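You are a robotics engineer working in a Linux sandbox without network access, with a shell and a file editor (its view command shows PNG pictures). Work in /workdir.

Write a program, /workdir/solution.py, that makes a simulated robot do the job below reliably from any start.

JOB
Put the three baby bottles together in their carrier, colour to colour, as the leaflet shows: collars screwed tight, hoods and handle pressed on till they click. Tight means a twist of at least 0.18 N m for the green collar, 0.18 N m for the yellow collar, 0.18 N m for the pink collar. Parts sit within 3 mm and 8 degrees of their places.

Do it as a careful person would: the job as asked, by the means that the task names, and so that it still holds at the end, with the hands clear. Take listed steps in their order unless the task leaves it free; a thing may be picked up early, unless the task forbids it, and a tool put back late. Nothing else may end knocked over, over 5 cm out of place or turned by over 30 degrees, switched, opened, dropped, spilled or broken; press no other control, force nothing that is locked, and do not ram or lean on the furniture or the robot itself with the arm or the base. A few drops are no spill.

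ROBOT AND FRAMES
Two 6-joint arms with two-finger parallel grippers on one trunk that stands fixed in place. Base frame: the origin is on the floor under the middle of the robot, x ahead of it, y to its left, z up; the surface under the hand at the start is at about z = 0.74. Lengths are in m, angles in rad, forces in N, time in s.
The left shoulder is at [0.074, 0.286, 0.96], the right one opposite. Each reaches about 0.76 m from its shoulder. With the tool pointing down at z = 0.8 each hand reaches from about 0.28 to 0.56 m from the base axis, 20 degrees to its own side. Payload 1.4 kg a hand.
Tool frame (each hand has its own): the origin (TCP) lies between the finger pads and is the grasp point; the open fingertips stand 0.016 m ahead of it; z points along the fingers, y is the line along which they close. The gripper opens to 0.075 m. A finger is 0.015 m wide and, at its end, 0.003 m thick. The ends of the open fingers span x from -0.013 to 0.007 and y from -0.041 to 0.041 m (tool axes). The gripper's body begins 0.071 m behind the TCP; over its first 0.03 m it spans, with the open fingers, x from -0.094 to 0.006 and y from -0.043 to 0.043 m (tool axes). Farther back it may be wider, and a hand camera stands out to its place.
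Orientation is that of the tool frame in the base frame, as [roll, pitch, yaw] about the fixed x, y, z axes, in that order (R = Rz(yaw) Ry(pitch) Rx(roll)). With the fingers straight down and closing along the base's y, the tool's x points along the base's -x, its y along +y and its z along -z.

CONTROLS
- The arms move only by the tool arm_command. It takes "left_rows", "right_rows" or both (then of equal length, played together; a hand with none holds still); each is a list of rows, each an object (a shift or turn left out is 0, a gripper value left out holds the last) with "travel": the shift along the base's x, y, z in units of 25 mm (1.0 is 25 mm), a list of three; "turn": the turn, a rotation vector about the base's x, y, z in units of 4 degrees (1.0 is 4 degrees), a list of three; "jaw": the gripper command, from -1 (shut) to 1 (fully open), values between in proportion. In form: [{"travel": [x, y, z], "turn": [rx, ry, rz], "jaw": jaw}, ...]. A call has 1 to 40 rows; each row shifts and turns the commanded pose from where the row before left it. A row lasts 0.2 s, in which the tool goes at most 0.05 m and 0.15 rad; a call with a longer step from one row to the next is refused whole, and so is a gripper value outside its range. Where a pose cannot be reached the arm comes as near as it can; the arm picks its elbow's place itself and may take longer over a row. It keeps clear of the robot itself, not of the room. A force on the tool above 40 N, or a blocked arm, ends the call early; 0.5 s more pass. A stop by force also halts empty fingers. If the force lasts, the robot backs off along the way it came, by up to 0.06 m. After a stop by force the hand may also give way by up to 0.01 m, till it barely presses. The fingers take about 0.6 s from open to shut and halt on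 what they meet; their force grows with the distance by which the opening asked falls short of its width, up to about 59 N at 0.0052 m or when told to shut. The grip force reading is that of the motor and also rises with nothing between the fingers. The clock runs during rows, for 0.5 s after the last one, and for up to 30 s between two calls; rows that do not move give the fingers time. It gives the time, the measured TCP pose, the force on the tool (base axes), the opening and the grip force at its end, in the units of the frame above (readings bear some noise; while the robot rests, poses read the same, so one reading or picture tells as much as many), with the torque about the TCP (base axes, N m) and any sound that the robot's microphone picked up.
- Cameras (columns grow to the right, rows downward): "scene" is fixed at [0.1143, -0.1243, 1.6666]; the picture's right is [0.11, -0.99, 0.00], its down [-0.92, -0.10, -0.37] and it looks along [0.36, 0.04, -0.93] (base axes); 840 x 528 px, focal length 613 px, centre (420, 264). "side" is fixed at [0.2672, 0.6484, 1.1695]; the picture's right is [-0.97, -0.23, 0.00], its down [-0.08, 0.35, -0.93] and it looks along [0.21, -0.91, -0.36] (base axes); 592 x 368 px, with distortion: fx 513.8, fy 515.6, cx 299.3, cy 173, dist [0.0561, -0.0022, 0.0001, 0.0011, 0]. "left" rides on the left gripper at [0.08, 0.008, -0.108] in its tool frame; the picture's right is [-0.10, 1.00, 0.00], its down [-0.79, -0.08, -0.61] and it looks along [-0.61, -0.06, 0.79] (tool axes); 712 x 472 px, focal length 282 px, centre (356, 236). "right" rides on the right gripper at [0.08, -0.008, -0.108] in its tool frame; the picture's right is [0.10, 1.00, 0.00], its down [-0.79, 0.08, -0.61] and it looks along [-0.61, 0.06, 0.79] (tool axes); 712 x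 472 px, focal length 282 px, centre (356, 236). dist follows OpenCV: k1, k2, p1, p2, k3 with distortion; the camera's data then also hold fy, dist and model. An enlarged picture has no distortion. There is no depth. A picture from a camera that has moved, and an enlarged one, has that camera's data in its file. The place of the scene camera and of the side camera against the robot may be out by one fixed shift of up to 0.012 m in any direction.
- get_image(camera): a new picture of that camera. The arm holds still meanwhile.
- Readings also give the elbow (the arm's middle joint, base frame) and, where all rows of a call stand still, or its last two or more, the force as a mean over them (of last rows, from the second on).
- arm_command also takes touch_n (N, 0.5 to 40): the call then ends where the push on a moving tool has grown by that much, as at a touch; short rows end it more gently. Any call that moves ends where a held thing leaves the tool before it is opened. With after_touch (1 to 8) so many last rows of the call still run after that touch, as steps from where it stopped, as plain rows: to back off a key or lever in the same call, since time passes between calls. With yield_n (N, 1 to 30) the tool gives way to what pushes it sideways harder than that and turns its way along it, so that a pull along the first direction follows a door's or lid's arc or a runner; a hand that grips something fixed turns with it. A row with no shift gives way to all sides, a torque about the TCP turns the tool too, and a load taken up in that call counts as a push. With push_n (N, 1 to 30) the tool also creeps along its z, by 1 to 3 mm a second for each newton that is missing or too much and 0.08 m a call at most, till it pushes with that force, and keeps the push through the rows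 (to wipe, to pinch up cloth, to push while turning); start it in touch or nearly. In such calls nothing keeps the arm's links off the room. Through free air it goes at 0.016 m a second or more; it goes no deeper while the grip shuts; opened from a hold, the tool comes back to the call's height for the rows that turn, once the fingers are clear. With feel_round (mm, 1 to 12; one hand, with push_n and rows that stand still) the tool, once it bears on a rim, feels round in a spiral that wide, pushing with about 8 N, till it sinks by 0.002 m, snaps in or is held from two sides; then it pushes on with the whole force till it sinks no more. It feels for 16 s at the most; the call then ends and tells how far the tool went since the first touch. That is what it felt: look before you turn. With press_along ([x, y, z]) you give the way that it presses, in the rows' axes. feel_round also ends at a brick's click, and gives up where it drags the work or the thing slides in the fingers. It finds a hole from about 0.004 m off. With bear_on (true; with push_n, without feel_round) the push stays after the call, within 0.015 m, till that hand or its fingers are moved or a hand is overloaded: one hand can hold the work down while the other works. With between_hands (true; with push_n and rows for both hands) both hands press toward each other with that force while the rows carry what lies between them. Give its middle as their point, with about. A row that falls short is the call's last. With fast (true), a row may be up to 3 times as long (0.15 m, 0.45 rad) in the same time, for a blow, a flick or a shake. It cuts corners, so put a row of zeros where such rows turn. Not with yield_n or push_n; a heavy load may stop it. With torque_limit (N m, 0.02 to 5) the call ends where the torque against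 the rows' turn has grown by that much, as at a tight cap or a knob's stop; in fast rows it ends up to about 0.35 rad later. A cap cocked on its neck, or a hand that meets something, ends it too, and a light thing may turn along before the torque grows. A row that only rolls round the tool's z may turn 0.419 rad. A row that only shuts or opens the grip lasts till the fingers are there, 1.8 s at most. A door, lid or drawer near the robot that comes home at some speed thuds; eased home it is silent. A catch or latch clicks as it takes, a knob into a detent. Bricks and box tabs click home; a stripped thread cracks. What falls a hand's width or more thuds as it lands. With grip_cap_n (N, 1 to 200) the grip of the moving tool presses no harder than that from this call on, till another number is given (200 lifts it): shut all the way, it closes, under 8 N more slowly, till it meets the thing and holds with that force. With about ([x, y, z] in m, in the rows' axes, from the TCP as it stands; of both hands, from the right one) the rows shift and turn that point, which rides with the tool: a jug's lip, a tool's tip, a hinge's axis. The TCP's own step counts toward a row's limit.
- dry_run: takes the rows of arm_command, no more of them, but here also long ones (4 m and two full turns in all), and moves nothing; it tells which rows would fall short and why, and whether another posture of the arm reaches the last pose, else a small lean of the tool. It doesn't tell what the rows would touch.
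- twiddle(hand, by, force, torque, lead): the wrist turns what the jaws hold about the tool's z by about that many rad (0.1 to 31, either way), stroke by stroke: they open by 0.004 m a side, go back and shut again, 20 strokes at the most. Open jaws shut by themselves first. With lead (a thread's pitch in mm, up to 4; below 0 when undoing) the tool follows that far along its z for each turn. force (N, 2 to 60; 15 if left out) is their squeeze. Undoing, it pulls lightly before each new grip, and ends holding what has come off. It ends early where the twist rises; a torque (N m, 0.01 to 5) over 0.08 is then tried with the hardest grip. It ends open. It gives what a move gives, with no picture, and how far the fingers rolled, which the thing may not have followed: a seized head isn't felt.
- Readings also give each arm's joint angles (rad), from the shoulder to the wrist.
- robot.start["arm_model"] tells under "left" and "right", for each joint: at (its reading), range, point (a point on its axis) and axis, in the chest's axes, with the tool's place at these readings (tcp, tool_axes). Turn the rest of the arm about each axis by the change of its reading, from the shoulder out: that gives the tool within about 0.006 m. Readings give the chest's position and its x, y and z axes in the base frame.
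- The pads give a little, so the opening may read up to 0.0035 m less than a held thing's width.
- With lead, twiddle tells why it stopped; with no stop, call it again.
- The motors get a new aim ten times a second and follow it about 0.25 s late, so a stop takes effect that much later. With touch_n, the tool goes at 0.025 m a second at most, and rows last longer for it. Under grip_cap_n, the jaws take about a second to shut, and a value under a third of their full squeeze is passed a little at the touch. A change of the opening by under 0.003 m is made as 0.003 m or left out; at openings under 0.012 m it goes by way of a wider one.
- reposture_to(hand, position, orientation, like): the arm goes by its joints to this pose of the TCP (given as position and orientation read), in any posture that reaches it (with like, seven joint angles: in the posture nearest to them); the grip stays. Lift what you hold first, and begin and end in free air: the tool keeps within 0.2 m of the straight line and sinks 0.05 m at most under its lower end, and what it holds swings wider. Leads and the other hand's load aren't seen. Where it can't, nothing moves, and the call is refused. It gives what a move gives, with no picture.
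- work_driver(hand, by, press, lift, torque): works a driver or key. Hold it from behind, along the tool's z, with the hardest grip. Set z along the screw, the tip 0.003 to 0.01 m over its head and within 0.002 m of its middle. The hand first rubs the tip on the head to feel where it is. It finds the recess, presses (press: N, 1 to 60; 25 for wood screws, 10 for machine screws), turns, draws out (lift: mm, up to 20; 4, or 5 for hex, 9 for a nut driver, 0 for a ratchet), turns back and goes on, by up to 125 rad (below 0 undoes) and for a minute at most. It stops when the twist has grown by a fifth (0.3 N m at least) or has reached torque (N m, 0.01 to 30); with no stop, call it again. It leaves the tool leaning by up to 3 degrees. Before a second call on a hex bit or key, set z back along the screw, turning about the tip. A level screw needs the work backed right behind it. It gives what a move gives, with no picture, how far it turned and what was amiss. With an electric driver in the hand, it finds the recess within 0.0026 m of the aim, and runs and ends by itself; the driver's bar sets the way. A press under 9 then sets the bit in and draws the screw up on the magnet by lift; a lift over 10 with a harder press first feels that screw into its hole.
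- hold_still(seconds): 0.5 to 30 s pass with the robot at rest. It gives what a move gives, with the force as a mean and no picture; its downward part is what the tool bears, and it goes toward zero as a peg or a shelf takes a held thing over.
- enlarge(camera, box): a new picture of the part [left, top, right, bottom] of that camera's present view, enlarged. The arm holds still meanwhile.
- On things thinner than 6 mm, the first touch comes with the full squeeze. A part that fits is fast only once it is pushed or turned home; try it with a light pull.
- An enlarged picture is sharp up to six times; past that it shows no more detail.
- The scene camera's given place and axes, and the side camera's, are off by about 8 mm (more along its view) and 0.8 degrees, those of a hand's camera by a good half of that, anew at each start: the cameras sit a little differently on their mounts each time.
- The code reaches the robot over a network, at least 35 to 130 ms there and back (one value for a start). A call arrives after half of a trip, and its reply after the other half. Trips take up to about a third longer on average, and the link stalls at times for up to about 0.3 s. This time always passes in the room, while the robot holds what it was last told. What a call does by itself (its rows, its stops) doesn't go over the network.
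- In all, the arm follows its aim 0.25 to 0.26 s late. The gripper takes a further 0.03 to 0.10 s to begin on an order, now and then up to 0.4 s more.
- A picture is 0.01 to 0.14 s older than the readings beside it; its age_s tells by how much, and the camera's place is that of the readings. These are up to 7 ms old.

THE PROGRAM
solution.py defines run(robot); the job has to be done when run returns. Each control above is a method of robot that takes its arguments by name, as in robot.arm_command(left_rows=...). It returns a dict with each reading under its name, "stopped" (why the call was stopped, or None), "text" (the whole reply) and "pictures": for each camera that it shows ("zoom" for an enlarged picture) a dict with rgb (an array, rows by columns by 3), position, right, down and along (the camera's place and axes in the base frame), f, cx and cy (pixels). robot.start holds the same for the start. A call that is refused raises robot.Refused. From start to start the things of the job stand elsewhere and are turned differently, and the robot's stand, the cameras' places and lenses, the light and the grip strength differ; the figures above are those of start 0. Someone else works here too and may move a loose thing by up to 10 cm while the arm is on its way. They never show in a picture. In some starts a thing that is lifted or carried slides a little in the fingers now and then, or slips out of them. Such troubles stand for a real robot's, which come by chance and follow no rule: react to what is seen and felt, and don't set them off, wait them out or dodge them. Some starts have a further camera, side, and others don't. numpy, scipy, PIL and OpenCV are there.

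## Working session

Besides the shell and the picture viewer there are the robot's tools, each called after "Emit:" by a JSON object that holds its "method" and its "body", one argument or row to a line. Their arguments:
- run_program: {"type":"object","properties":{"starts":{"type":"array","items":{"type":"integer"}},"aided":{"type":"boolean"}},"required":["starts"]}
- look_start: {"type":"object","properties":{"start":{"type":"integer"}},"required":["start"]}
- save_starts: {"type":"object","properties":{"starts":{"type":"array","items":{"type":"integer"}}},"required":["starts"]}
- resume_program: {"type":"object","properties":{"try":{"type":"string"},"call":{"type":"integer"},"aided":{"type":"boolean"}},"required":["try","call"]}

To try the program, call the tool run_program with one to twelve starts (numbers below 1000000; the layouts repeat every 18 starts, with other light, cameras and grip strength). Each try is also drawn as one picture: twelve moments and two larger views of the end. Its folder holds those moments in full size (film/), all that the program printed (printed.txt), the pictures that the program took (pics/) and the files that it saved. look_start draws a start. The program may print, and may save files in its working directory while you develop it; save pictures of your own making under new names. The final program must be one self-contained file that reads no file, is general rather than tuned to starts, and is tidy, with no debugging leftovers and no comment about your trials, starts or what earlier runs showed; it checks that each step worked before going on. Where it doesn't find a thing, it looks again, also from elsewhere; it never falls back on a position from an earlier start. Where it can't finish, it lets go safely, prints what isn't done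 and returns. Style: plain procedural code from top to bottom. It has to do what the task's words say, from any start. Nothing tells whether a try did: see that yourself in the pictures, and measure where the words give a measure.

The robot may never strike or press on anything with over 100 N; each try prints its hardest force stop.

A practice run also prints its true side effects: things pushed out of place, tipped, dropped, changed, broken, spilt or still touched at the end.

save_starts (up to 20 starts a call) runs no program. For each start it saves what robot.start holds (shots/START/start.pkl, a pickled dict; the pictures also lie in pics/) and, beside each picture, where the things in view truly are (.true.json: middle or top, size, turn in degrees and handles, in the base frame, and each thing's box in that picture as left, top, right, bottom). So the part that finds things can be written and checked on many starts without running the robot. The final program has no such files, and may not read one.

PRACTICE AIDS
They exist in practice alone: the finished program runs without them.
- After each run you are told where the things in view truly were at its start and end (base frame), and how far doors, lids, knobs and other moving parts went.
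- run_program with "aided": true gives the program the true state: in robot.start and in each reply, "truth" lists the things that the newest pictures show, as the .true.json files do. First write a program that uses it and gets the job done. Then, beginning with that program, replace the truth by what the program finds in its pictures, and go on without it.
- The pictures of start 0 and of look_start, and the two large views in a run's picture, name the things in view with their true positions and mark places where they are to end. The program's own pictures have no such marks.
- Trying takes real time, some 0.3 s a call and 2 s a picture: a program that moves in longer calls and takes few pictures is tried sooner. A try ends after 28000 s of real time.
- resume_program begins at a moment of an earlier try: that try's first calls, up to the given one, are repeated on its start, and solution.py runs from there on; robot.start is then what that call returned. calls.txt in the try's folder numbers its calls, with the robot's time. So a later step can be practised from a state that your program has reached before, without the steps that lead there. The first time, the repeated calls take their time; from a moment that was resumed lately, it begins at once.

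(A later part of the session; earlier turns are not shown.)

```bash
cd /workdir; cat src/d_motion.py; cat src/a_base.py
```

```text
from c_estimate import *
# ---------------------------------------------------------------- moving a hand

STIFFNESS = np.array([80.0, 80, 80, 10, 10, 10])       # N m for each radian that a joint trails its command
STICTION = np.array([3, 13, 8, 8, 7, 6]) * 1e-3        # how far it trails before it moves


def trail(hand):
    """By how much each joint trails its command."""
    return posture(hand, job['aim'][hand])['angles'] - posture(hand, read_pose(hand))['angles']


def set_trail(hand, angles):
    """The arm doesn't tell its command; from now on it is taken to lie this far from the joints' readings."""
    job['aim'][hand] = tool_at(hand, posture(hand, read_pose(hand))['angles'] + angles)


def take_reply(reply):
    """Keeps the estimate and the commanded poses in step with what a call has done."""
    before = {hand: posture(hand, read_pose(hand))['angles'] for hand in HANDS}
    job['reply'] = listen(reply)
    for hand in HANDS:
        joints_moved(hand, posture(hand, read_pose(hand))['angles'] - before[hand])
    if reply['stopped'] or 'heard' in reply or 'short' in reply['text']: dev('REPLY', reply['stopped'], reply.get('heard'), [l[:150] for l in reply['text'].splitlines() if 'short' in l])  # DEV
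    if reply['stopped']:
        job['aim'] = {hand: read_pose(hand) for hand in HANDS}
        job['bearing'] = {hand: np.zeros(6) for hand in HANDS}
    return reply['stopped']


def rows_through(hand, aims):
    """Rows that take the command through these poses, in the whole steps that the arm counts in."""
    rows = []
    for aim in aims:
        for goal in line(job['aim'][hand], aim, 0.0495, 0.148):
            T = job['aim'][hand]
            shift, turn = np.round(goal[:3, 3] - T[:3, 3], 4), np.round(rotvec(goal[:3, :3] @ T[:3, :3].T), 3)
            job['aim'][hand] = pose(T[:3, 3] + shift, rot(turn) @ T[:3, :3])
            rows.append({'travel': (shift / 0.025).tolist(), 'turn': (turn / (4 * DEG)).tolist()})
    return rows


def command(hand, aims, jaw=None, **options):
    """Sends the hand's command through these poses. Gives why it was stopped, or None."""
    rows = rows_through(hand, aims)
    if jaw is not None:
        rows[0]['jaw'] = jaw
    for first in range(0, len(rows), 40):
        if take_reply(job['robot'].arm_command(**{hand + '_rows': rows[first:first + 40]}, **options)):
            break
    return job['reply']['stopped']


def move(hand, goals, step=0.03, push=None, **options):
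    """Goes through true tool poses in straight lines, leading each joint by as much as it will trail.
    With push, a twist's counterpart (force, torque about the origin), the hand bears on what it meets."""
    path = [read_pose(hand)]
    for goal in goals:
        path += list(line(path[-1], reading_for(hand, goal), step, min(0.135, 4 * step)))
    arms = [posture(hand, T) for T in path]
    lead = np.clip(trail(hand) - job['bearing'][hand], -STICTION, STICTION)
    aims = []
    for before, arm in zip(arms, arms[1:]):
        turn = arm['angles'] - before['angles']
        lead = np.clip(lead + np.sign(turn) * np.maximum(abs(turn) - 0.0008, 0) * STICTION / 0.004, -STICTION, STICTION)
        bearing = np.zeros(6) if push is None else joint_twists(arm) @ push / STIFFNESS
        aims.append(within_limits(hand, arm['angles'] + lead + bearing))
    job['bearing'][hand] = bearing
    stopped = command(hand, aims, **options)
    if push is None:
        set_trail(hand, np.clip(trail(hand), -STICTION, STICTION))
    return stopped


def pressing(point, force, torque=0.0):
    """A push straight down through a point, with a torque about the upright."""
    return np.r_[-force * UP, np.cross(point, -force * UP) + torque * UP]


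def press(hand, point, force):
    """Bears straight down through a point that the hand touches, for a moment, and lets up again."""
    aim, arm = job['aim'][hand], posture(hand, read_pose(hand))
    give = 1 / STIFFNESS + job['x'][job['arm slot'][hand]][6:12]
    bearing = np.outer([0.25, 0.5, 0.75, 1, 1, 0.75, 0.5, 0.25, 0], give * (joint_twists(arm) @ pressing(point, force)))
    if command(hand, within_limits(hand, arm['angles'] + bearing + np.clip(trail(hand) + bearing, -STICTION, STICTION))):
        command(hand, [aim])
    dev('  press', force, (read_pose(hand) - tool_at(hand, arm['angles']))[:3, 3] * 1e3, job['clicks'], arm['angles'])  # DEV


def distance_to(hand, goal):
    return np.linalg.norm((goal - tool_pose(hand))[:3, 3] * [1, 1, 0.7])


def turn_to(hand, goal):
    return np.linalg.norm(rotvec(goal[:3, :3] @ tool_pose(hand)[:3, :3].T))


def settle(hand, goal, tolerance, tries=3):
    """Corrects the tool's place in free air till it is within tolerance of the goal."""
    for _ in range(tries):
        if distance_to(hand, goal) > tolerance or turn_to(hand, goal) > 0.02:
            move(hand, [goal], 0.01)


def jaw_for(width):
    return float(np.clip(width / 0.0375 - 1, -1, 1))


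def set_jaws(hand, width, **options):
    return command(hand, [job['aim'][hand]], jaw_for(width), **options)


def start_job(robot):
    job.update(robot=robot, reply=robot.start, clicks=0)
    job['aim'] = {hand: read_pose(hand) for hand in HANDS}
    job['bearing'] = {hand: np.zeros(6) for hand in HANDS}
    start_estimate()


def creep(hand, goal):
    """Comes down onto the goal with the four big joints all sliding, which is how they stop most evenly."""
    arm = posture(hand, read_pose(hand))
    way = np.sign(posture(hand, raised(read_pose(hand), 0.01))['angles'] - arm['angles'])
    back = np.r_[1, way[1:4], 0, 0] * [0.006, 0.018, 0.02, 0.02, 0, 0]
    want = posture(hand, reading_for(hand, goal))['angles']  # DEV
    move(hand, [turned_by(arm, back, goal), turned_by(arm, back / 3, goal), turned_by(arm, back / 6, goal), goal], 0.003)
    dev('  creep', hand, np.round(want, 2).tolist(), 'miss', np.round((posture(hand, read_pose(hand))['angles'] - want) * 1e3, 1).tolist(), 'trail', np.round(trail(hand) * 1e3, 1).tolist(), quiet=True)  # DEV
    set_trail(hand, trail(hand) - 0.4 * abs(np.sign(back)) * (trail(hand) + np.sign(back) * STICTION))


def come_onto(hand, goal):
    """Goes the last bit down to the goal."""
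    settle(hand, goal, 0.001, 1)
    for _ in range(4):
        if distance_to(hand, goal) > 0.0018 or turn_to(hand, goal) > 0.045:
            creep(hand, goal)


def home_in(hand, goal, point):
    """Brings a point of the tool to where it lies at the goal, with nudges of the joints that move most finely."""
    creeps = 0
    for _ in range(9):
        T = tool_pose(hand)
        miss = apply(goal, point) - apply(T, point)
        aside = np.linalg.norm(miss[:2])
        dev('  home', miss * 1e3, quiet=True)  # DEV
        far = abs(miss[2]) > 0.0016 or aside > 0.0028 or turn_to(hand, goal) > 0.045
        if far and creeps < 4:
            creep(hand, raised(goal, 0.0008))
            creeps += 1
        elif not far and aside > 0.0004:
            arm = posture(hand, read_pose(hand))
            slopes = np.cross(arm['axes'], apply(T, point) - arm['points'])[:, :2]
            joints = [0 if abs(miss[:2] @ unit(slopes[0])) > 0.0009 else 5, 3]
            turn = np.zeros(6)
            turn[joints] = np.clip(0.8 * np.linalg.lstsq(slopes[joints].T, miss[:2])[0], -0.015, 0.015)
            command(hand, [within_limits(hand, posture(hand, job['aim'][hand])['angles'] + turn)])
        else:
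            return
"""Assembles three baby bottles in their carrier with two arms and their cameras."""
import itertools

import cv2
import numpy as np
from scipy.linalg import expm
from scipy.spatial import ConvexHull, cKDTree
from scipy.spatial.transform import Rotation

MM = 0.001
DEG = np.pi / 180
TABLE = 0.74
UP = np.array([0.0, 0.0, 1.0])
HANDS = ('left', 'right')
SIDE = {'left': 1, 'right': -1}
OTHER = {'left': 'right', 'right': 'left'}

def dev(*a, **k): return job['dev'](*a, **k) if 'dev' in job else None  # DEV
job = {}  # the robot, its last reply, the parts and the running estimate of where everything is


# ---------------------------------------------------------------- geometry

def unit(v):
    return v / np.maximum(np.linalg.norm(v, axis=-1, keepdims=True), 1e-12)


def rot(vector):
    return Rotation.from_rotvec(vector).as_matrix()


def rotvec(R):
    return Rotation.from_matrix(R).as_rotvec()


def skew(v):
    return np.array([[0, -v[2], v[1]], [v[2], 0, -v[0]], [-v[1], v[0], 0]])


def pose(p, R=np.eye(3)):
    T = np.eye(4)
    T[:3, :3], T[:3, 3] = R, p
    return T


def inverse(T):
    return pose(-T[:3, :3].T @ T[:3, 3], T[:3, :3].T)


def apply(T, points):
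    return points @ T[:3, :3].T + T[:3, 3]


def spread(poses, points):
    """The points as each of many poses carries them."""
    return points @ poses[:, :3, :3].transpose(0, 2, 1) + poses[:, None, :3, 3]


def raised(T, height):
    return pose(UP * height) @ T


def level(angle):
    """The level direction with this heading."""
    return np.array([np.cos(angle), np.sin(angle), 0.0])


def turn_onto(a, b):
    """The shortest turn that takes the direction a to b."""
    axis = np.cross(a, b) + [1e-9, 0, 0]
    return rot(unit(axis) * np.arctan2(np.linalg.norm(axis), a @ b))


def turn_about(point, turn):
    R = rot(turn)
    return pose(point - R @ point, R)


def screw(twist):
    """The motion that a twist (shift, turn) makes."""
    M = np.zeros((4, 4))
    M[:3, :3], M[:3, 3] = skew(twist[3:]), twist[:3]
    return expm(M)


def adjoint(T):
    """Carries twists from the frame T to the frame that T is given in."""
    A = np.zeros((6, 6))
    A[:3, :3] = A[3:, 3:] = T[:3, :3]
    A[:3, 3:] = skew(T[:3, 3]) @ T[:3, :3]
    return A


def leaning(yaw, tilt):
    """Tool axes with the fingers leaning from straight down towards the heading yaw."""
    return rot(UP * yaw) @ rot([0, -tilt, 0]) @ np.diag([-1.0, 1.0, -1.0])


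def between(A, B, shares):
    """Poses on the straight way from A to B."""
    poses = np.tile(np.eye(4), (len(shares), 1, 1))
    poses[:, :3, 3] = A[:3, 3] + np.outer(shares, B[:3, 3] - A[:3, 3])
    poses[:, :3, :3] = rot(np.outer(shares, rotvec(B[:3, :3] @ A[:3, :3].T))) @ A[:3, :3]
    return poses


def line(A, B, shift, turn):
    """Poses from A (left out) to B in steps no longer than shift and turn."""
    size = max(np.linalg.norm(B[:3, 3] - A[:3, 3]) / shift, np.linalg.norm(rotvec(B[:3, :3] @ A[:3, :3].T)) / turn)
    count = int(size) + 1
    return between(A, B, np.arange(1, count + 1) / count)


# ---------------------------------------------------------------- the arms

UPPER_ARM, FOREARM, ELBOW_BEND = 0.264, 0.2522, 0.2402
JOINT_LOW = np.array([-2.5, -1.536, 0.24, -1.536, -1.536, -2.059])
JOINT_HIGH = np.array([2.5, 2.059, 3.054, 1.536, 1.536, 2.059])


def arm_base(hand):
    return np.array([0.06, 0.3 * SIDE[hand], 0.96])


def heading(hand, point):
    x, y = (point - arm_base(hand))[:2]
    return np.arctan2(y, x)


def posture(hand, T):
    """Joint places, axes and angles for one or many tool poses, and how much farther the arm could stretch."""
    x, z, tcp = T[..., :3, 0], T[..., :3, 2], T[..., :3, 3]
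    base = arm_base(hand) + 0 * tcp
    wrist = tcp - 0.1664 * z - 0.0438 * x
    out = unit((wrist - base) * [1, 1, 0])
    across = np.cross(UP, out)
    sideways = (z * across).sum(-1)
    ahead = unit(z - sideways[..., None] * across)
    under = np.cross(across, ahead)
    shoulder, knuckle = base + 0.02 * out, wrist - 0.074 * ahead
    span = knuckle - shoulder
    length = np.linalg.norm(span, axis=-1)
    bend = np.arccos(np.clip((length ** 2 - UPPER_ARM ** 2 - FOREARM ** 2) / (2 * UPPER_ARM * FOREARM), -1, 1))
    lean = np.arctan2((span * out).sum(-1), span[..., 2]) - np.arctan2(FOREARM * np.sin(bend), UPPER_ARM + FOREARM * np.cos(bend))
    elbow = shoulder + UPPER_ARM * (np.sin(lean)[..., None] * out + np.cos(lean)[..., None] * UP)
    pitch = np.arctan2(-ahead[..., 2], (ahead * out).sum(-1)) - (lean + bend + ELBOW_BEND - np.pi / 2)
    roll = np.arctan2((np.cross(under, x) * z).sum(-1), (under * x).sum(-1))
    angles = np.stack([np.arctan2(out[..., 1], out[..., 0]), lean, bend + ELBOW_BEND, pitch, np.arcsin(sideways), roll], -1)
    return {'hand': hand, 'points': np.stack([base, shoulder, elbow, knuckle, wrist, wrist], -2), 'angles': angles,
            'stretch': UPPER_ARM + FOREARM - length, 'axes': np.stack([UP + 0 * tcp, across, across, across, -under, z], -2)}


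def tool_at(hand, angles):
    """The tool pose for one or many sets of joint angles."""
    swing, lean, elbow, pitch, sideways, roll = np.moveaxis(angles, -1, 0)[..., None]
    out = np.cos(swing) * [1, 0, 0] + np.sin(swing) * [0, 1, 0]
    across = np.cos(swing) * [0, 1, 0] - np.sin(swing) * [1, 0, 0]
    upper, fore, ahead, under = (np.sin(slope) * out + np.cos(slope) * UP for slope in
                                 (lean, lean + elbow - ELBOW_BEND, lean + elbow + pitch, lean + elbow + pitch + np.pi / 2))
    z = np.cos(sideways) * ahead + np.sin(sideways) * across
    y = np.cos(sideways) * across - np.sin(sideways) * ahead
    x, y = np.cos(roll) * under + np.sin(roll) * y, np.cos(roll) * y - np.sin(roll) * under
    tcp = arm_base(hand) + 0.02 * out + UPPER_ARM * upper + FOREARM * fore + 0.074 * ahead + 0.1664 * z + 0.0438 * x
    T = np.zeros(angles.shape[:-1] + (4, 4))
    T[..., :3, :], T[..., 3, 3] = np.stack([x, y, z, tcp], -1), 1
    return T


def within_limits(hand, angles):
    return tool_at(hand, np.clip(angles, JOINT_LOW + 0.01, JOINT_HIGH - 0.01))


def joint_twists(arm):
    return np.c_[np.cross(arm['points'], arm['axes']), arm['axes']]


def turned_by(arm, angles, T):
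    """The tool pose T after each joint has turned on by the given angle."""
    before, after = tool_at(arm['hand'], np.array([arm['angles'], arm['angles'] + angles]))
    return after @ inverse(before) @ T


def gravity_load(arm):
    """Rough torque of the arm's own weight on each joint."""
    P, A = np.moveaxis(arm['points'], -2, 0), np.moveaxis(arm['axes'], -2, 0)
    masses = ((1.0, (P[1] + P[2]) / 2, 2), (1.0, (P[2] + P[3]) / 2, 3), (0.5, P[4], 4), (1.0, P[5] + 0.025 * A[5], 6))
    return sum((np.cross(centre - P, -9.8 * mass * UP) * A).sum(-1).T * (np.arange(6) < joints) for mass, centre, joints in masses)


def read_pose(hand):
    reply = job['reply']
    return pose(reply[hand + '_position'], Rotation.from_euler('xyz', reply[hand + '_orientation']).as_matrix())


def opening(hand):
    return job['reply'][hand + '_width']
```

```bash
cd /workdir; cat src/f_find.py; cat src/h_hands.py
```

```text
from e_room import *
# ---------------------------------------------------------------- finding parts in a picture

TABLE_AREA = np.array([(0.17, -0.48), (0.8, 0.48)])


def rest_poses(part, slope):
    """The poses in which a part's axis leans by this slope and its lowest point is at height 0."""
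    R, count = rot([0, slope, 0]), 1 + int((16 + SHAPES[part['kind']]['height'] / 0.005) * np.sin(slope))
    return [pose(-(part_points(part) @ R[2]).min() * UP, rot(UP * 2 * np.pi * i / count) @ R) for i in range(count)]


def tinted_spots(view, tint, radius, height, area):
    """The points at a height over an area that have some of the tint round them in the picture."""
    if ('near', tint) not in view:
        view['near', tint] = cv2.resize(colour_map(view, tint), None, fx=0.25, fy=0.25, interpolation=cv2.INTER_AREA)
    spots = np.stack(np.meshgrid(*(np.arange(low, high, 2.5 * MM) for low, high in area.T), [height]), -1)[:, :, 0]
    pixels, depth = project(view, spots)
    around = pixels[:, :, None] + (0.8 * radius * view['f'] / np.maximum(depth, 0.02))[..., None, None] * np.r_[[[0, 0]], np.eye(2), -np.eye(2)]
    return spots[in_picture(view, pixels, depth) & (sample(view['near', tint], around / 4).mean(-1) > 0.12)]


def whole_outline(pieces, T, eye, gap):
    """The outlines of a part's pieces as far as they don't hide each other, as (tint, outline)."""
    placed, edges = [(SHAPES[kind], apply(T, foot), T[:3, 2]) for kind, _, foot in pieces], []
    for piece, (_, tint, _) in zip(placed, pieces):
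        edge = outline(*piece, eye, gap)
        for other in placed:
            if other is not piece:
                edge = only(edge, ~covers(*other, edge['points'], eye, 0.2 * MM))
        edges.append((tint, edge))
    return [(tint, edge) for tint, edge in edges if len(edge['points']) >= 4]


def outline_scores(view, edges, shifts, stride=1):
    """How well outlines bound their tints when they are shifted by each of these."""
    scores = []
    for tint, edge in edges:
        edge = only(edge, slice(0, None, stride))
        scale = view['f'] / project(view, edge['points'][0])[1]
        normals = edge_normals(view, edge)[1] * max(1.5, 2 * MM * scale)
        spots = project(view, edge['points'] + shifts[:, None])[0]
        inside, outside = (sample(colour_map(view, tint), spots + sign * normals) for sign in (-1, 1))
        contrast = np.linalg.norm(sample(view['rgb'], spots - normals) - sample(view['rgb'], spots + normals), axis=2)
        border = np.where(edge['bore'], 1, 1 - (0.2 if tint == 'white' else 0.7) * outside)
        scores.append(inside * border * ramp(contrast, 0.02, 0.1))
    return np.concatenate(scores, 1).mean(1)


def scan(view, pieces, rests, area):
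    """Slides the outline of a part, resting in ways that are equally high, over an area. Gives the best places as (score, pose)."""
    shape, tint, found = SHAPES[pieces[0][0]], pieces[0][1], []
    spots = tinted_spots(view, tint, shape['radius'], TABLE + apply(rests[0], UP * shape['height'] / 2)[2], area)
    cells = np.floor(spots / 0.07) @ [1, 100, 0]
    for cell, rest in itertools.product(np.unique(cells), rests):
        half = rest[:3, 2] * shape['height'] / 2
        feet = spots[cells == cell] - half
        if shape['height'] > 0.1:
            feet = feet[sample(view['near', tint], project(view, feet[:, None] + np.outer((0.3, 0.6, 1.4), half))[0] / 4).mean(1) > 0.25]
        if len(feet):
            centre = feet.mean(0)
            edges = whole_outline(pieces, pose(centre, rest[:3, :3]), view['T'][:3, 3], (shape['radius'] + shape['height'] / 3) / 8)
            feet = feet[np.argsort(-outline_scores(view, edges, feet - centre, 4))[:30]]
            scores = outline_scores(view, edges, feet - centre)
            found.append((scores.max(), pose(feet[scores.argmax()], rest[:3, :3])))
    return sorted((each for each in found if each[0] > 0.3), key=lambda each: -each[0])


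def middle_of(part, T=None):
    return apply(part_pose(part) if T is None else T, UP * SHAPES[part['pieces'][0][0]]['height'] / 2)


def can_rest(part, T):
    """A part can't be where another one is, and a tall one doesn't lean without a prop."""
    middle, own = middle_of(part, T), SHAPES[part['pieces'][0][0]]
    for other, shape, _, foot, axis in solids(all_frames()) if part['kind'] != 'carrier' else []:
        along = np.clip((middle - foot) @ axis, 0, shape['height'])
        if other is not part and np.linalg.norm(middle - foot - along * axis) < 0.6 * (shape['radius'] + own['radius']):
            return False
    if own['height'] < 0.1 or abs(T[2, 2]) < 0.15 or T[2, 2] > 0.98:
        return True
    points = apply(T, part_points(part))
    return gap_to_parts(room_for('left', [part], True), points[points[:, 2] > TABLE + 0.015]).min() < 0.008


def tint_share(view, part):
    """How much of the part's expected area has its tint."""
    T, shares = part_pose(part), []
    frames = all_frames()
    for tint, edge in visible_edges(view, part, frames, solids(frames)):
        pixels, normals = edge_normals(view, moved(edge, T))
        shares += list(sample(colour_map(view, tint), (pixels - 2 * normals)[:, None])[:, 0])
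    return np.mean(shares) if shares else 0.0


def shows(part):
    """Whether the last picture bore the part out."""
    return part['fit'] > 0.5 and part['seen'] >= 12


def try_place(view, part, T, fallen, reaches=None, keep=True):
    """How well a part at about T fits the picture; 0 if it doesn't. If it has fallen, height and lean may be off too."""
    x, P, local = job['x'].copy(), job['P'].copy(), part['local']
    put_at(part, T, np.zeros(6))
    upright = adjoint(inverse(T) @ pose(middle_of(part, T)))
    doubt = [0.015, 0.015, 0.006, 0.15, 0.15, 0.15] if fallen else [0.04, 0.04, 0.0003, 0.003, 0.003, 0.2]
    job['P'][part['slot'], part['slot']] = upright @ np.diag(np.square(doubt)) @ upright.T
    job['parts'].append(part)
    observe([view], [part], reaches)
    fit = part['fit'] * (part['fit'] > (0.82 if part['kind'] == 'handle' else 0.73) and part['seen'] >= 20 and tint_share(view, part) > 0.45)
    if not (fit and keep):
        job['parts'].pop()
        job.update(x=x, P=P)
        part.update(local=local, fit=0.0)
    return fit


def carrier_places(view):
    """Poses of the carrier that two of its rings suggest."""
    rings = {tint: scan(view, [('ring', tint, np.zeros(3))], [pose(UP * PLATE)], TABLE_AREA)[:3] for tint in COLOURS}
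    found = []
    for first, second in (('green', 'pink'), ('green', 'yellow'), ('yellow', 'pink')):
        for (score_a, A), (score_b, B) in itertools.product(rings[first], rings[second]):
            span = B[:3, 3] - A[:3, 3]
            if abs(np.linalg.norm(span) / np.linalg.norm(RING_AT[second] - RING_AT[first]) - 1) < 0.1:
                R = rot(UP * np.arctan2(span[1], span[0]))
                found.append(((score_a + score_b) / 2, pose((A + B)[:3, 3] / 2 - R @ (RING_AT[first] + RING_AT[second]) / 2, R)))
    return sorted(found, key=lambda place: -place[0])


def missing():
    return [part for part in job['kit'] if part not in job['parts']]


def carried_over(T, middle, before, after):
    """Where a resting part lies that the camera saw at T, now that the camera's own place is known better."""
    eye, ray = after[:3, 3], after[:3, :3] @ before[:3, :3].T @ (middle - before[:3, 3])
    return pose(eye + ray * (middle[2] - eye[2]) / ray[2] - middle) @ T


def places_for(view, part, fallen, area):
    """Where the picture suggests that a part rests, best first, as (score, pose)."""
    if part['kind'] == 'carrier':
        return carrier_places(view)
    places = []
    for slope in np.arange(0, 181 if fallen else 1, 15) * DEG:
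        places += scan(view, part['pieces'], rest_poses(part, slope), area)
    mistaken = [spot for name, spot in job['mistaken'] if name == part['name']]
    places = sorted(places, key=lambda place: -place[0])[:200]
    return [(score, T) for score, T in places if all(np.linalg.norm(middle_of(part, T) - spot) > 0.025 for spot in mistaken)]


def find(view, wanted, least=0.5, fallen=False, area=TABLE_AREA):
    """Seeks parts whose places aren't known; with fallen, in any way that they can lie or lean."""
    view['T'] = before = camera_frame(view['camera'])[0]
    enlarged = view['f'] * MM > 2.2 * np.linalg.norm(before[:3, 3] - np.r_[area.mean(0), TABLE])
    offers, reaches = [], (5, 3) if not fallen else (20, 14, 9, 5, 3) if enlarged else (12, 8, 5, 3)
    for part in {part['name']: part for part in wanted}.values():
        places = (place for place in places_for(view, part, fallen, area) if place[0] > least and can_rest(part, place[1]))
        for score, T in itertools.islice(places, 16):
            offers.append((try_place(view, part, T, fallen, reaches, keep=False) if fallen else score, part['name'], T))
    for score, name, T in sorted(offers, key=lambda offer: -offer[0]):
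        part = next((part for part in wanted if part['name'] == name and part not in job['parts']), None)
        if part and score:
            T = carried_over(T, middle_of(part, T), before, camera_frame(view['camera'])[0])
            if can_rest(part, T):
                try_place(view, part, T, fallen, reaches)
                dev('tried', name, score, T[:3, 3], T[2, 2], part in job['parts'], quiet=True)  # DEV


def review(view):
    """Follows loose parts that aren't where the picture should show them. True if any has moved."""
    any_moved = False
    for part in [part for part in job['parts'] if part['loose'] and not part['holder'] and part['seen'] >= 20 and part['fit'] < 0.45]:
        before = part_pose(part)
        job['parts'].remove(part)
        find(view, [part], 0.6, area=before[:2, 3] + np.array([[-0.13], [0.13]]))
        if part not in job['parts']:
            job['parts'].append(part)
        elif np.linalg.norm((part_pose(part) - before)[:3, 3]) > 0.004:
            dev('MOVED', part['name'], before[:3, 3], part_pose(part)[:3, 3], view=view)  # DEV
            any_moved = True
            for rider in riders(part):
                put_at(rider, part_pose(part) @ inverse(before) @ part_pose(rider), [0.003, 0.003, 0.0003, 0.003, 0.003, 0])
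    return any_moved


def astray(hand, sights):
    """Whether a hand's picture misses several things at once, so that it is the hand that isn't where it was thought to be."""
    own = [sight for sight in sights if sight['view']['camera'] == hand and sight['part']['holder'] != hand and sight['seen'] >= 40]
    things = {id(sight['part'] if sight['part']['loose'] else the('carrier')) for sight in own}
    return len(things) > 1 and all(sight['good'] < 0.5 * sight['seen'] for sight in own)


def take_in(views):
    """Brings the estimate into line with pictures of one moment."""
    sights = observe(views, job['parts'])
    for hand in [hand for hand in HANDS if astray(hand, sights)]:
        x, P = job['x'].copy(), job['P'].copy()
        job['P'][play_of(hand), play_of(hand)] += (5 * JITTER) ** 2
        if astray(hand, observe(views, job['parts'])):
            job.update(x=x, P=P)
        dev('ASTRAY', hand, job['x'][play_of(hand)] * 1e3, job['x'] is x)  # DEV


def look(cameras, middle=None, reach=None):
    views = [take_picture(camera) if middle is None else close_up(camera, middle, reach) for camera in cameras]
    dev(keep=views)  # DEV
    take_in(views)
    for view in views: dev(view=view, quiet=True)  # DEV
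    return views


def pivot_of(part):
    """The point of its axis about which a part may tip: between the fingers, or else its foot."""
    return apply(inverse(part_pose(part)), tool_pose(part['holder'])[:3, 3]) * UP if part['holder'] else np.zeros(3)


def ways_off(part):
    """What may have moved if a part doesn't fit a picture, and by how much, from little to much."""
    if part['kind'] != 'carrier' and (part['holder'] or part['loose']):
        return [(part, [0.004, 0.004, 0.004, 0.18, 0.18, 0])]
    slides = [(the('carrier'), [slide, slide, 0, 0, 0, 7 * slide]) for slide in (0.001, 0.007, 0.02)]
    return slides if part['kind'] == 'carrier' else [(part, [0.0015, 0.0015, 0, 0.01, 0.01, 0])] + slides[1:]


def look_at(parts, cameras, middle=None, reach=None):
    """Looks with the cameras, and follows parts that have shifted a little. True if each of the parts was made out."""
    views = look(cameras, middle, reach)
    for part in parts:
        for mover, sigmas in ways_off(part):
            if part['seen'] >= 30 and part['fit'] < 0.68:
                refit(views, part, mover, sigmas, pivot_of(part))
                for view in views: dev('  refit', part['name'], part['fit'], view=view, quiet=True)  # DEV
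    return all(shows(part) for part in parts)


def list_kit():
    kinds = [('carrier', 'white'), ('handle', 'white')] + [('vent', 'blue'), ('teat', 'amber')] * 3
    kinds += itertools.product(('bottle', 'collar', 'hood'), COLOURS)
    job['kit'] = [add_part(kind, colour, np.eye(4), np.zeros(6)) for kind, colour in kinds]
    job.update(patch=np.array([[0.0, 0.0, 1.0]]), mistaken=[], started=set(), tight=set())


def the(kind, colour=None):
    return next(part for part in job['kit'] if part['kind'] == kind and colour in (None, part['colour']))
from g_plan import *
# ---------------------------------------------------------------- taking, carrying and letting go

def travel(hand, goal, width=None):
    """Takes a hand to the goal by a clear route, and on the way its jaws to a width. True if it got there."""
    if width is not None and width < opening(hand) - 0.005:
        set_jaws(hand, width)
    way = route(hand, goal, body_of(hand, max(width or 0, opening(hand))))
    dev('travel' if way is not None else 'NO ROUTE', hand, goal[:3, 3], job.get('route'), None if way is None else len(way))  # DEV
    if way is None or move(hand, way, 0.045, jaw=None if width is None else jaw_for(width)):
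        return False
    if distance_to(hand, goal) > 0.015:
        dev('fell short', (goal - tool_pose(hand))[:3, 3] * 1e3)  # DEV
        move(hand, [goal], 0.01)
    return distance_to(hand, goal) < 0.015


def lift(hand, height):
    return move(hand, [raised(tool_pose(hand), height)], 0.01)


def rest(hand):
    """Takes a hand out of the way."""
    for _ in range(3):
        if np.linalg.norm((tool_pose(hand) - rest_pose(hand))[:3, 3]) < 0.04 or travel(hand, rest_pose(hand), 0.075):
            return
        lift(hand, 0.04)
    raise RuntimeError(f'the {hand} hand finds no way back')


def watch(hand, parts, middle):
    """Brings an idle hand's camera to bear on the parts."""
    return any(travel(hand, T, 0.075) for T in best_lookout(hand, parts, middle))


def holds(hand, grip):
    """Whether the fingers squeeze something; if they seem to have slackened, they are shut once more."""
    if opening(hand) > 0.6 * grip['width'] and job['reply'][hand + '_gripper_force'] < 2:
        set_jaws(hand, 0)
    return opening(hand) > 0.6 * grip['width']


def sight_of(part):
    """How much a picture must take in to show a part with some room round it."""
    return 0.025 + 0.6 * SHAPES[part['kind']]['height']


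def forget(part):
    """The part isn't where it was thought to be, and has to be found again."""
    dev('FORGET', part['name'], part_pose(part)[:3, 3])  # DEV
    pass_to(part, None)
    part['loose'] = True
    job['parts'].remove(part)


def balk(part, carry):
    """Notes a grip that has failed."""
    dev('BALK', part['name'], carry['hand'], part['fit'], job['reply']['stopped'])  # DEV
    part['balks'].append(dict(carry, place=middle_of(part)))


def reach_round(part, grip, carry):
    """Brings the open fingers round a part. False if that has to be planned anew."""
    hand, above = carry['hand'], headroom(part, grip)

    def goal(height):
        point, turns = grip_point(part, grip), turns_for(hand, part)
        return raised(grasp_pose(point, grip, heading(hand, point) + turns[abs(turns - carry['turn']).argmin()], carry['tilt']), height)

    rest(OTHER[hand])
    if not travel(hand, goal(above + 0.013), grip['open']):
        balk(part, carry)
        return False
    if review(*look([hand])):
        return False
    if not shows(part) and not look_at([part], [hand], middle_of(part), sight_of(part)):
        watch(OTHER[hand], [part], middle_of(part))
        if not look_at([part], [OTHER[hand]], middle_of(part), sight_of(part)):
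            part['guesses'] = [part_pose(part)]
            forget(part)
            return False
    middle = grip_point(part, grip) + grip['tip'] * UP
    if not move(hand, [goal(above), goal(0.006)], 0.01) and look_at([part], [hand], middle, 0.06):
        for _ in range(2):
            come_onto(hand, goal(0))
            job['miss'] = (goal(0) - tool_pose(hand))[:3, 3] * 1e3  # DEV
            look_at([part], [hand], middle, 0.06)
            dev('at', part['name'], hand, 'tilt %.0f turn %.0f' % (carry['tilt'] / DEG, carry['turn'] / DEG), 'miss', job['miss'], (goal(0) - tool_pose(hand))[:3, 3] * 1e3, '%.2f' % part['fit'])  # DEV
            if distance_to(hand, goal(0)) < 0.0035:
                return True
    balk(part, carry)
    lift(hand, above)
    return False


def see_held(part, cameras):
    """Finds how a part sits in the fingers, however it may have slid. False if it isn't there."""
    for slide in (0.001, 0.004, 0.01):
        loosen(part, [slide] * 3 + [20 * slide] * 2 + [0], pivot_of(part))
        between_fingers(part)
        if look_at([part], cameras, middle_of(part), sight_of(part)):
            return True
    return False


def lift_clear(part):
    """Lifts a held part straight up till it is clear of what it stood on or in."""
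    room, points = room_for(part['holder']), apply(part_pose(part), part_points(part))
    clear = (height for height in np.arange(0.03, 0.08, 0.01) if gap_to_parts(room, points + height * UP).min() > 0.008)
    return lift(part['holder'], next(clear, 0.03))


def take(part, grip, carry):
    """Picks a part up. True if it is then in the fingers."""
    hand = carry['hand']
    if not reach_round(part, grip, carry):
        return False
    start, place = tool_pose(hand), part_pose(part)
    set_jaws(hand, 0, grip_cap_n=grip['force'])
    if not holds(hand, grip) or opening(hand) > grip['widest']:
        balk(part, carry)
    else:
        loosen(part, [0.0015, 0.0015, 0.0003, 0.02, 0.02, 0])
        pass_to(part, hand)
        if not lift_clear(part) and holds(hand, grip) and see_held(part, [hand]):
            dev('held', in_hand(part)[:3, 3] * 1e3, part_pose(part)[:2, 2] / DEG, opening(hand), '%.2f' % part['fit'])  # DEV
            return True
        if holds(hand, grip):
            move(hand, [raised(start, 0.002)], 0.006)
    dev('NOT HELD', part['name'], opening(hand), job['reply'][hand + '_gripper_force'], part['fit'])  # DEV
    let_go(hand, part, grip)
    lift(hand, 0.04)
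    part['guesses'] = [place]
    forget(part)
    return False


def let_go(hand, part, grip):
    pass_to(part, None)
    set_jaws(hand, min(max(opening(hand), grip['width']) + 0.014, grip['open']))


def set_down(part, grip, spots):
    """Stands a held part on a free spot of the table, to be found again there or wherever it has slipped to."""
    hand = part['holder']
    while spots and holds(hand, grip):
        cost, goal, spot = best_set_down(hand, part, in_hand(part), spots)
        dev('set down', cost, spot)  # DEV
        spots = [other for other in spots if other[1] is not spot] if np.isfinite(cost) else []
        if np.isfinite(cost) and travel(hand, raised(goal, 0.03)) and holds(hand, grip):
            see_held(part, [hand])
            creep(hand, raised(best_set_down(hand, part, in_hand(part), [(0, spot)])[1], 0.001))
            part['guesses'] = [pose(spot)]
            break
    else:
        if holds(hand, grip):
            move(hand, [raised(tool_pose(hand), TABLE - heights(part).min())], 0.005, touch_n=8)
    let_go(hand, part, grip)
    lift(hand, np.clip(heights(part).max() - tool_pose(hand)[2, 3] + 0.04, 0.04, 0.1))
    forget(part)


def sweep(part):
    """Pushes a part that is hard to take to where a hand can get at it. False if there is no way to."""
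    best = best_sweep(part)
    dev('SWEEP', part['name'], best, checkpoint='sweep')  # DEV
    if best:
        hand = best[1][0]
        rest(OTHER[hand])
        set_jaws(hand, 0, grip_cap_n=15)
        if travel(hand, raised(sweep_poses(part, *best[1])[0], 0.03)) and not review(*look([hand])):
            look_at([part], [hand], middle_of(part), 0.06)
            poses = sweep_poses(part, *best[1])
            move(hand, [raised(poses[0], 0.006)], 0.01)
            come_onto(hand, poses[0])
            dev('sweep from', (tool_pose(hand) - poses[0])[:3, 3] * 1e3, part['fit'])  # DEV
            move(hand, poses[1:], 0.006)
            dev('sweep to', (tool_pose(hand) - poses[-1])[:3, 3] * 1e3, job['reply'][hand + '_ft_force'])  # DEV
            move(hand, [poses[-2], raised(poses[-2], 0.03)], 0.01)
            part['guesses'] = [pose((poses[-1] - poses[1])[:3, 3]) @ part_pose(part)]
            forget(part)
        rest(hand)
    return best is not None


def off_seat(part, seat):
    """How far a part is beside its seat, how far above it, and how much it leans."""
    T = part_pose(part)
    miss = T[:3, 3] - seat_point(seat)
    return np.linalg.norm(miss[:2]), miss[2], np.arccos(min(T[2, 2], 1))


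def look_at_seat(part, seat, reach):
    """Looks at a part and its base from two sides."""
    middle = part_pose(part)[:3, 3] + 0.005 * UP
    return look_at([part, seat['base']], HANDS, middle, reach)


def over_seat(part, seat, height):
    """The tool pose that holds a part upright at this height over its seat."""
    return hold_pose(in_hand(part), seat_point(seat) + height * UP, seat['yaw'])


def has_room(part, grip, seat):
    """Whether the hand can stand a part on its seat as it now sits in the fingers."""
    if not np.isfinite(holding_costs(part, grip, seat, [seat['yaw']])[0]): dev('NO ROOM', part['name'], upright_tilt(in_hand(part)) / DEG)  # DEV
    return np.isfinite(holding_costs(part, grip, seat, [seat['yaw']])[0])


def bring_over(part, grip, seat):
    """Carries a held part to just over its seat, and has the other hand watch. False if that doesn't work out."""
    hand = part['holder']
    for _ in range(3):
        seat['yaw'] = best_yaw(part, grip, seat)
        if not has_room(part, grip, seat):
            return False
        arrived = travel(hand, over_seat(part, seat, seat['clears'] + 0.018))
        if not holds(hand, grip):
            dev('LOST', part['name'], part_pose(part)[:3, 3])  # DEV
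            return False
        if arrived:
            watch(OTHER[hand], [part, seat['base']], seat_point(seat) + seat['meets'] * UP)
            loosen(seat['base'], [0.001, 0.001, 0, 0, 0, 0.01 * (seat['base']['kind'] == 'carrier')])
            loosen(part, [0.001] * 3 + [0.02, 0.02, 0], pivot_of(part))
            if look_at_seat(part, seat, 0.09) and has_room(part, grip, seat):
                return True
        dev('NOT OVER', arrived, part['fit'], seat['base']['fit'])  # DEV
        if not see_held(part, [hand]):
            return False
        look_at([seat['base']], HANDS)
        if any(review(*look([camera])) for camera in HANDS) or not arrived or not has_room(part, grip, seat):
            rest(OTHER[hand])
    return False


def line_up(part, grip, seat, tolerance):
    """Brings a held part right over its seat, all but touching. True when it is there."""
    hand = part['holder']
    aside, above, _ = off_seat(part, seat)
    if aside > 0.003:
        settle(hand, over_seat(part, seat, above), 0.003, 2)
    for attempt in range(8):
        if not has_room(part, grip, seat):
            return False
        home_in(hand, over_seat(part, seat, seat['meets'] + seat['gap']), in_hand(part)[:3, 3])
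        if clicked(seat):
            return True
        if not holds(hand, grip):
            dev('LOST', part['name'], part_pose(part)[:3, 3])  # DEV
            return False
        loosen(part, [0.0002] * 3 + [0.004, 0.004, 0], pivot_of(part))
        loosen(seat['base'], [0.0003, 0.0003, 0, 0, 0, 0])
        dev('  pre', (part_pose(part)[:3, 3] - seat_point(seat) - seat['meets'] * UP) * 1e3, quiet=True)  # DEV
        seen = look_at_seat(part, seat, seat['sight'])
        aside, above, lean = off_seat(part, seat)
        dev('  off', (part_pose(part)[:3, 3] - seat_point(seat) - seat['meets'] * UP) * 1e3, '%.1f' % (lean / DEG), seen, '%.2f %.2f' % (part['fit'], seat['base']['fit']))  # DEV
        if seen and aside < tolerance * (1 + attempt / 8) and above - seat['meets'] < seat['gap'] + 0.002 and lean < 3 * DEG:
            return True
        if not seen and not see_held(part, HANDS):
            return False
    return False


def places_on(seat):
    return [pose(seat_point(seat) + height * UP) for height in (0, seat['meets'])]


def sits(part, seat):
    """Looks whether a part that was let go sits properly on its seat."""
    part['guesses'] = places_on(seat)
    for doubt in (1, 3):
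        put_at(part, pose(seat_point(seat)), doubt * np.array([0.0015, 0.0015, 0.003, 0.05, 0.05, 0]))
        if look_at_seat(part, seat, seat['sight']):
            aside, above, lean = off_seat(part, seat)
            good = aside < seat['play'] and abs(above) < seat['proud'] and lean < 5 * DEG
            dev('sits' if good else 'ASKEW', part['name'], '%.1f %.1f %.1f' % (aside * 1e3, above * 1e3, lean / DEG), '%.2f' % part['fit'], truth=part)  # DEV
            return good
    forget(part)
    return False


def drop_on(part, grip, seat):
    """Lets a light part fall the last bit onto its seat. True if it then sits there."""
    if not line_up(part, grip, seat, 0.00055):
        return False
    let_go(part['holder'], part, grip)
    return sits(part, seat)


def lower_into(part, grip, seat, height):
    """Lowers a held part into or onto its seat, to this height above it. True if it got there."""
    hand = part['holder']
    for _ in range(4):
        if not line_up(part, grip, seat, 0.0009):
            return False
        move(hand, [over_seat(part, seat, height)], 0.004)
        loosen(part, [0.001] * 3 + [0.02, 0.02, 0], pivot_of(part))
        loosen(seat['base'], [0.001, 0.001, 0, 0, 0, 0.01])
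        look_at_seat(part, seat, seat['sight'])
        above = off_seat(part, seat)[1]
        dev('lowered', '%.1f' % (above * 1e3), job['reply'][hand + '_ft_force'])  # DEV
        if clicked(seat) or above < height + 0.005 and holds(hand, grip):
            return True
        lift(hand, seat['meets'] + seat['gap'] - above + 0.004)
    return False
```

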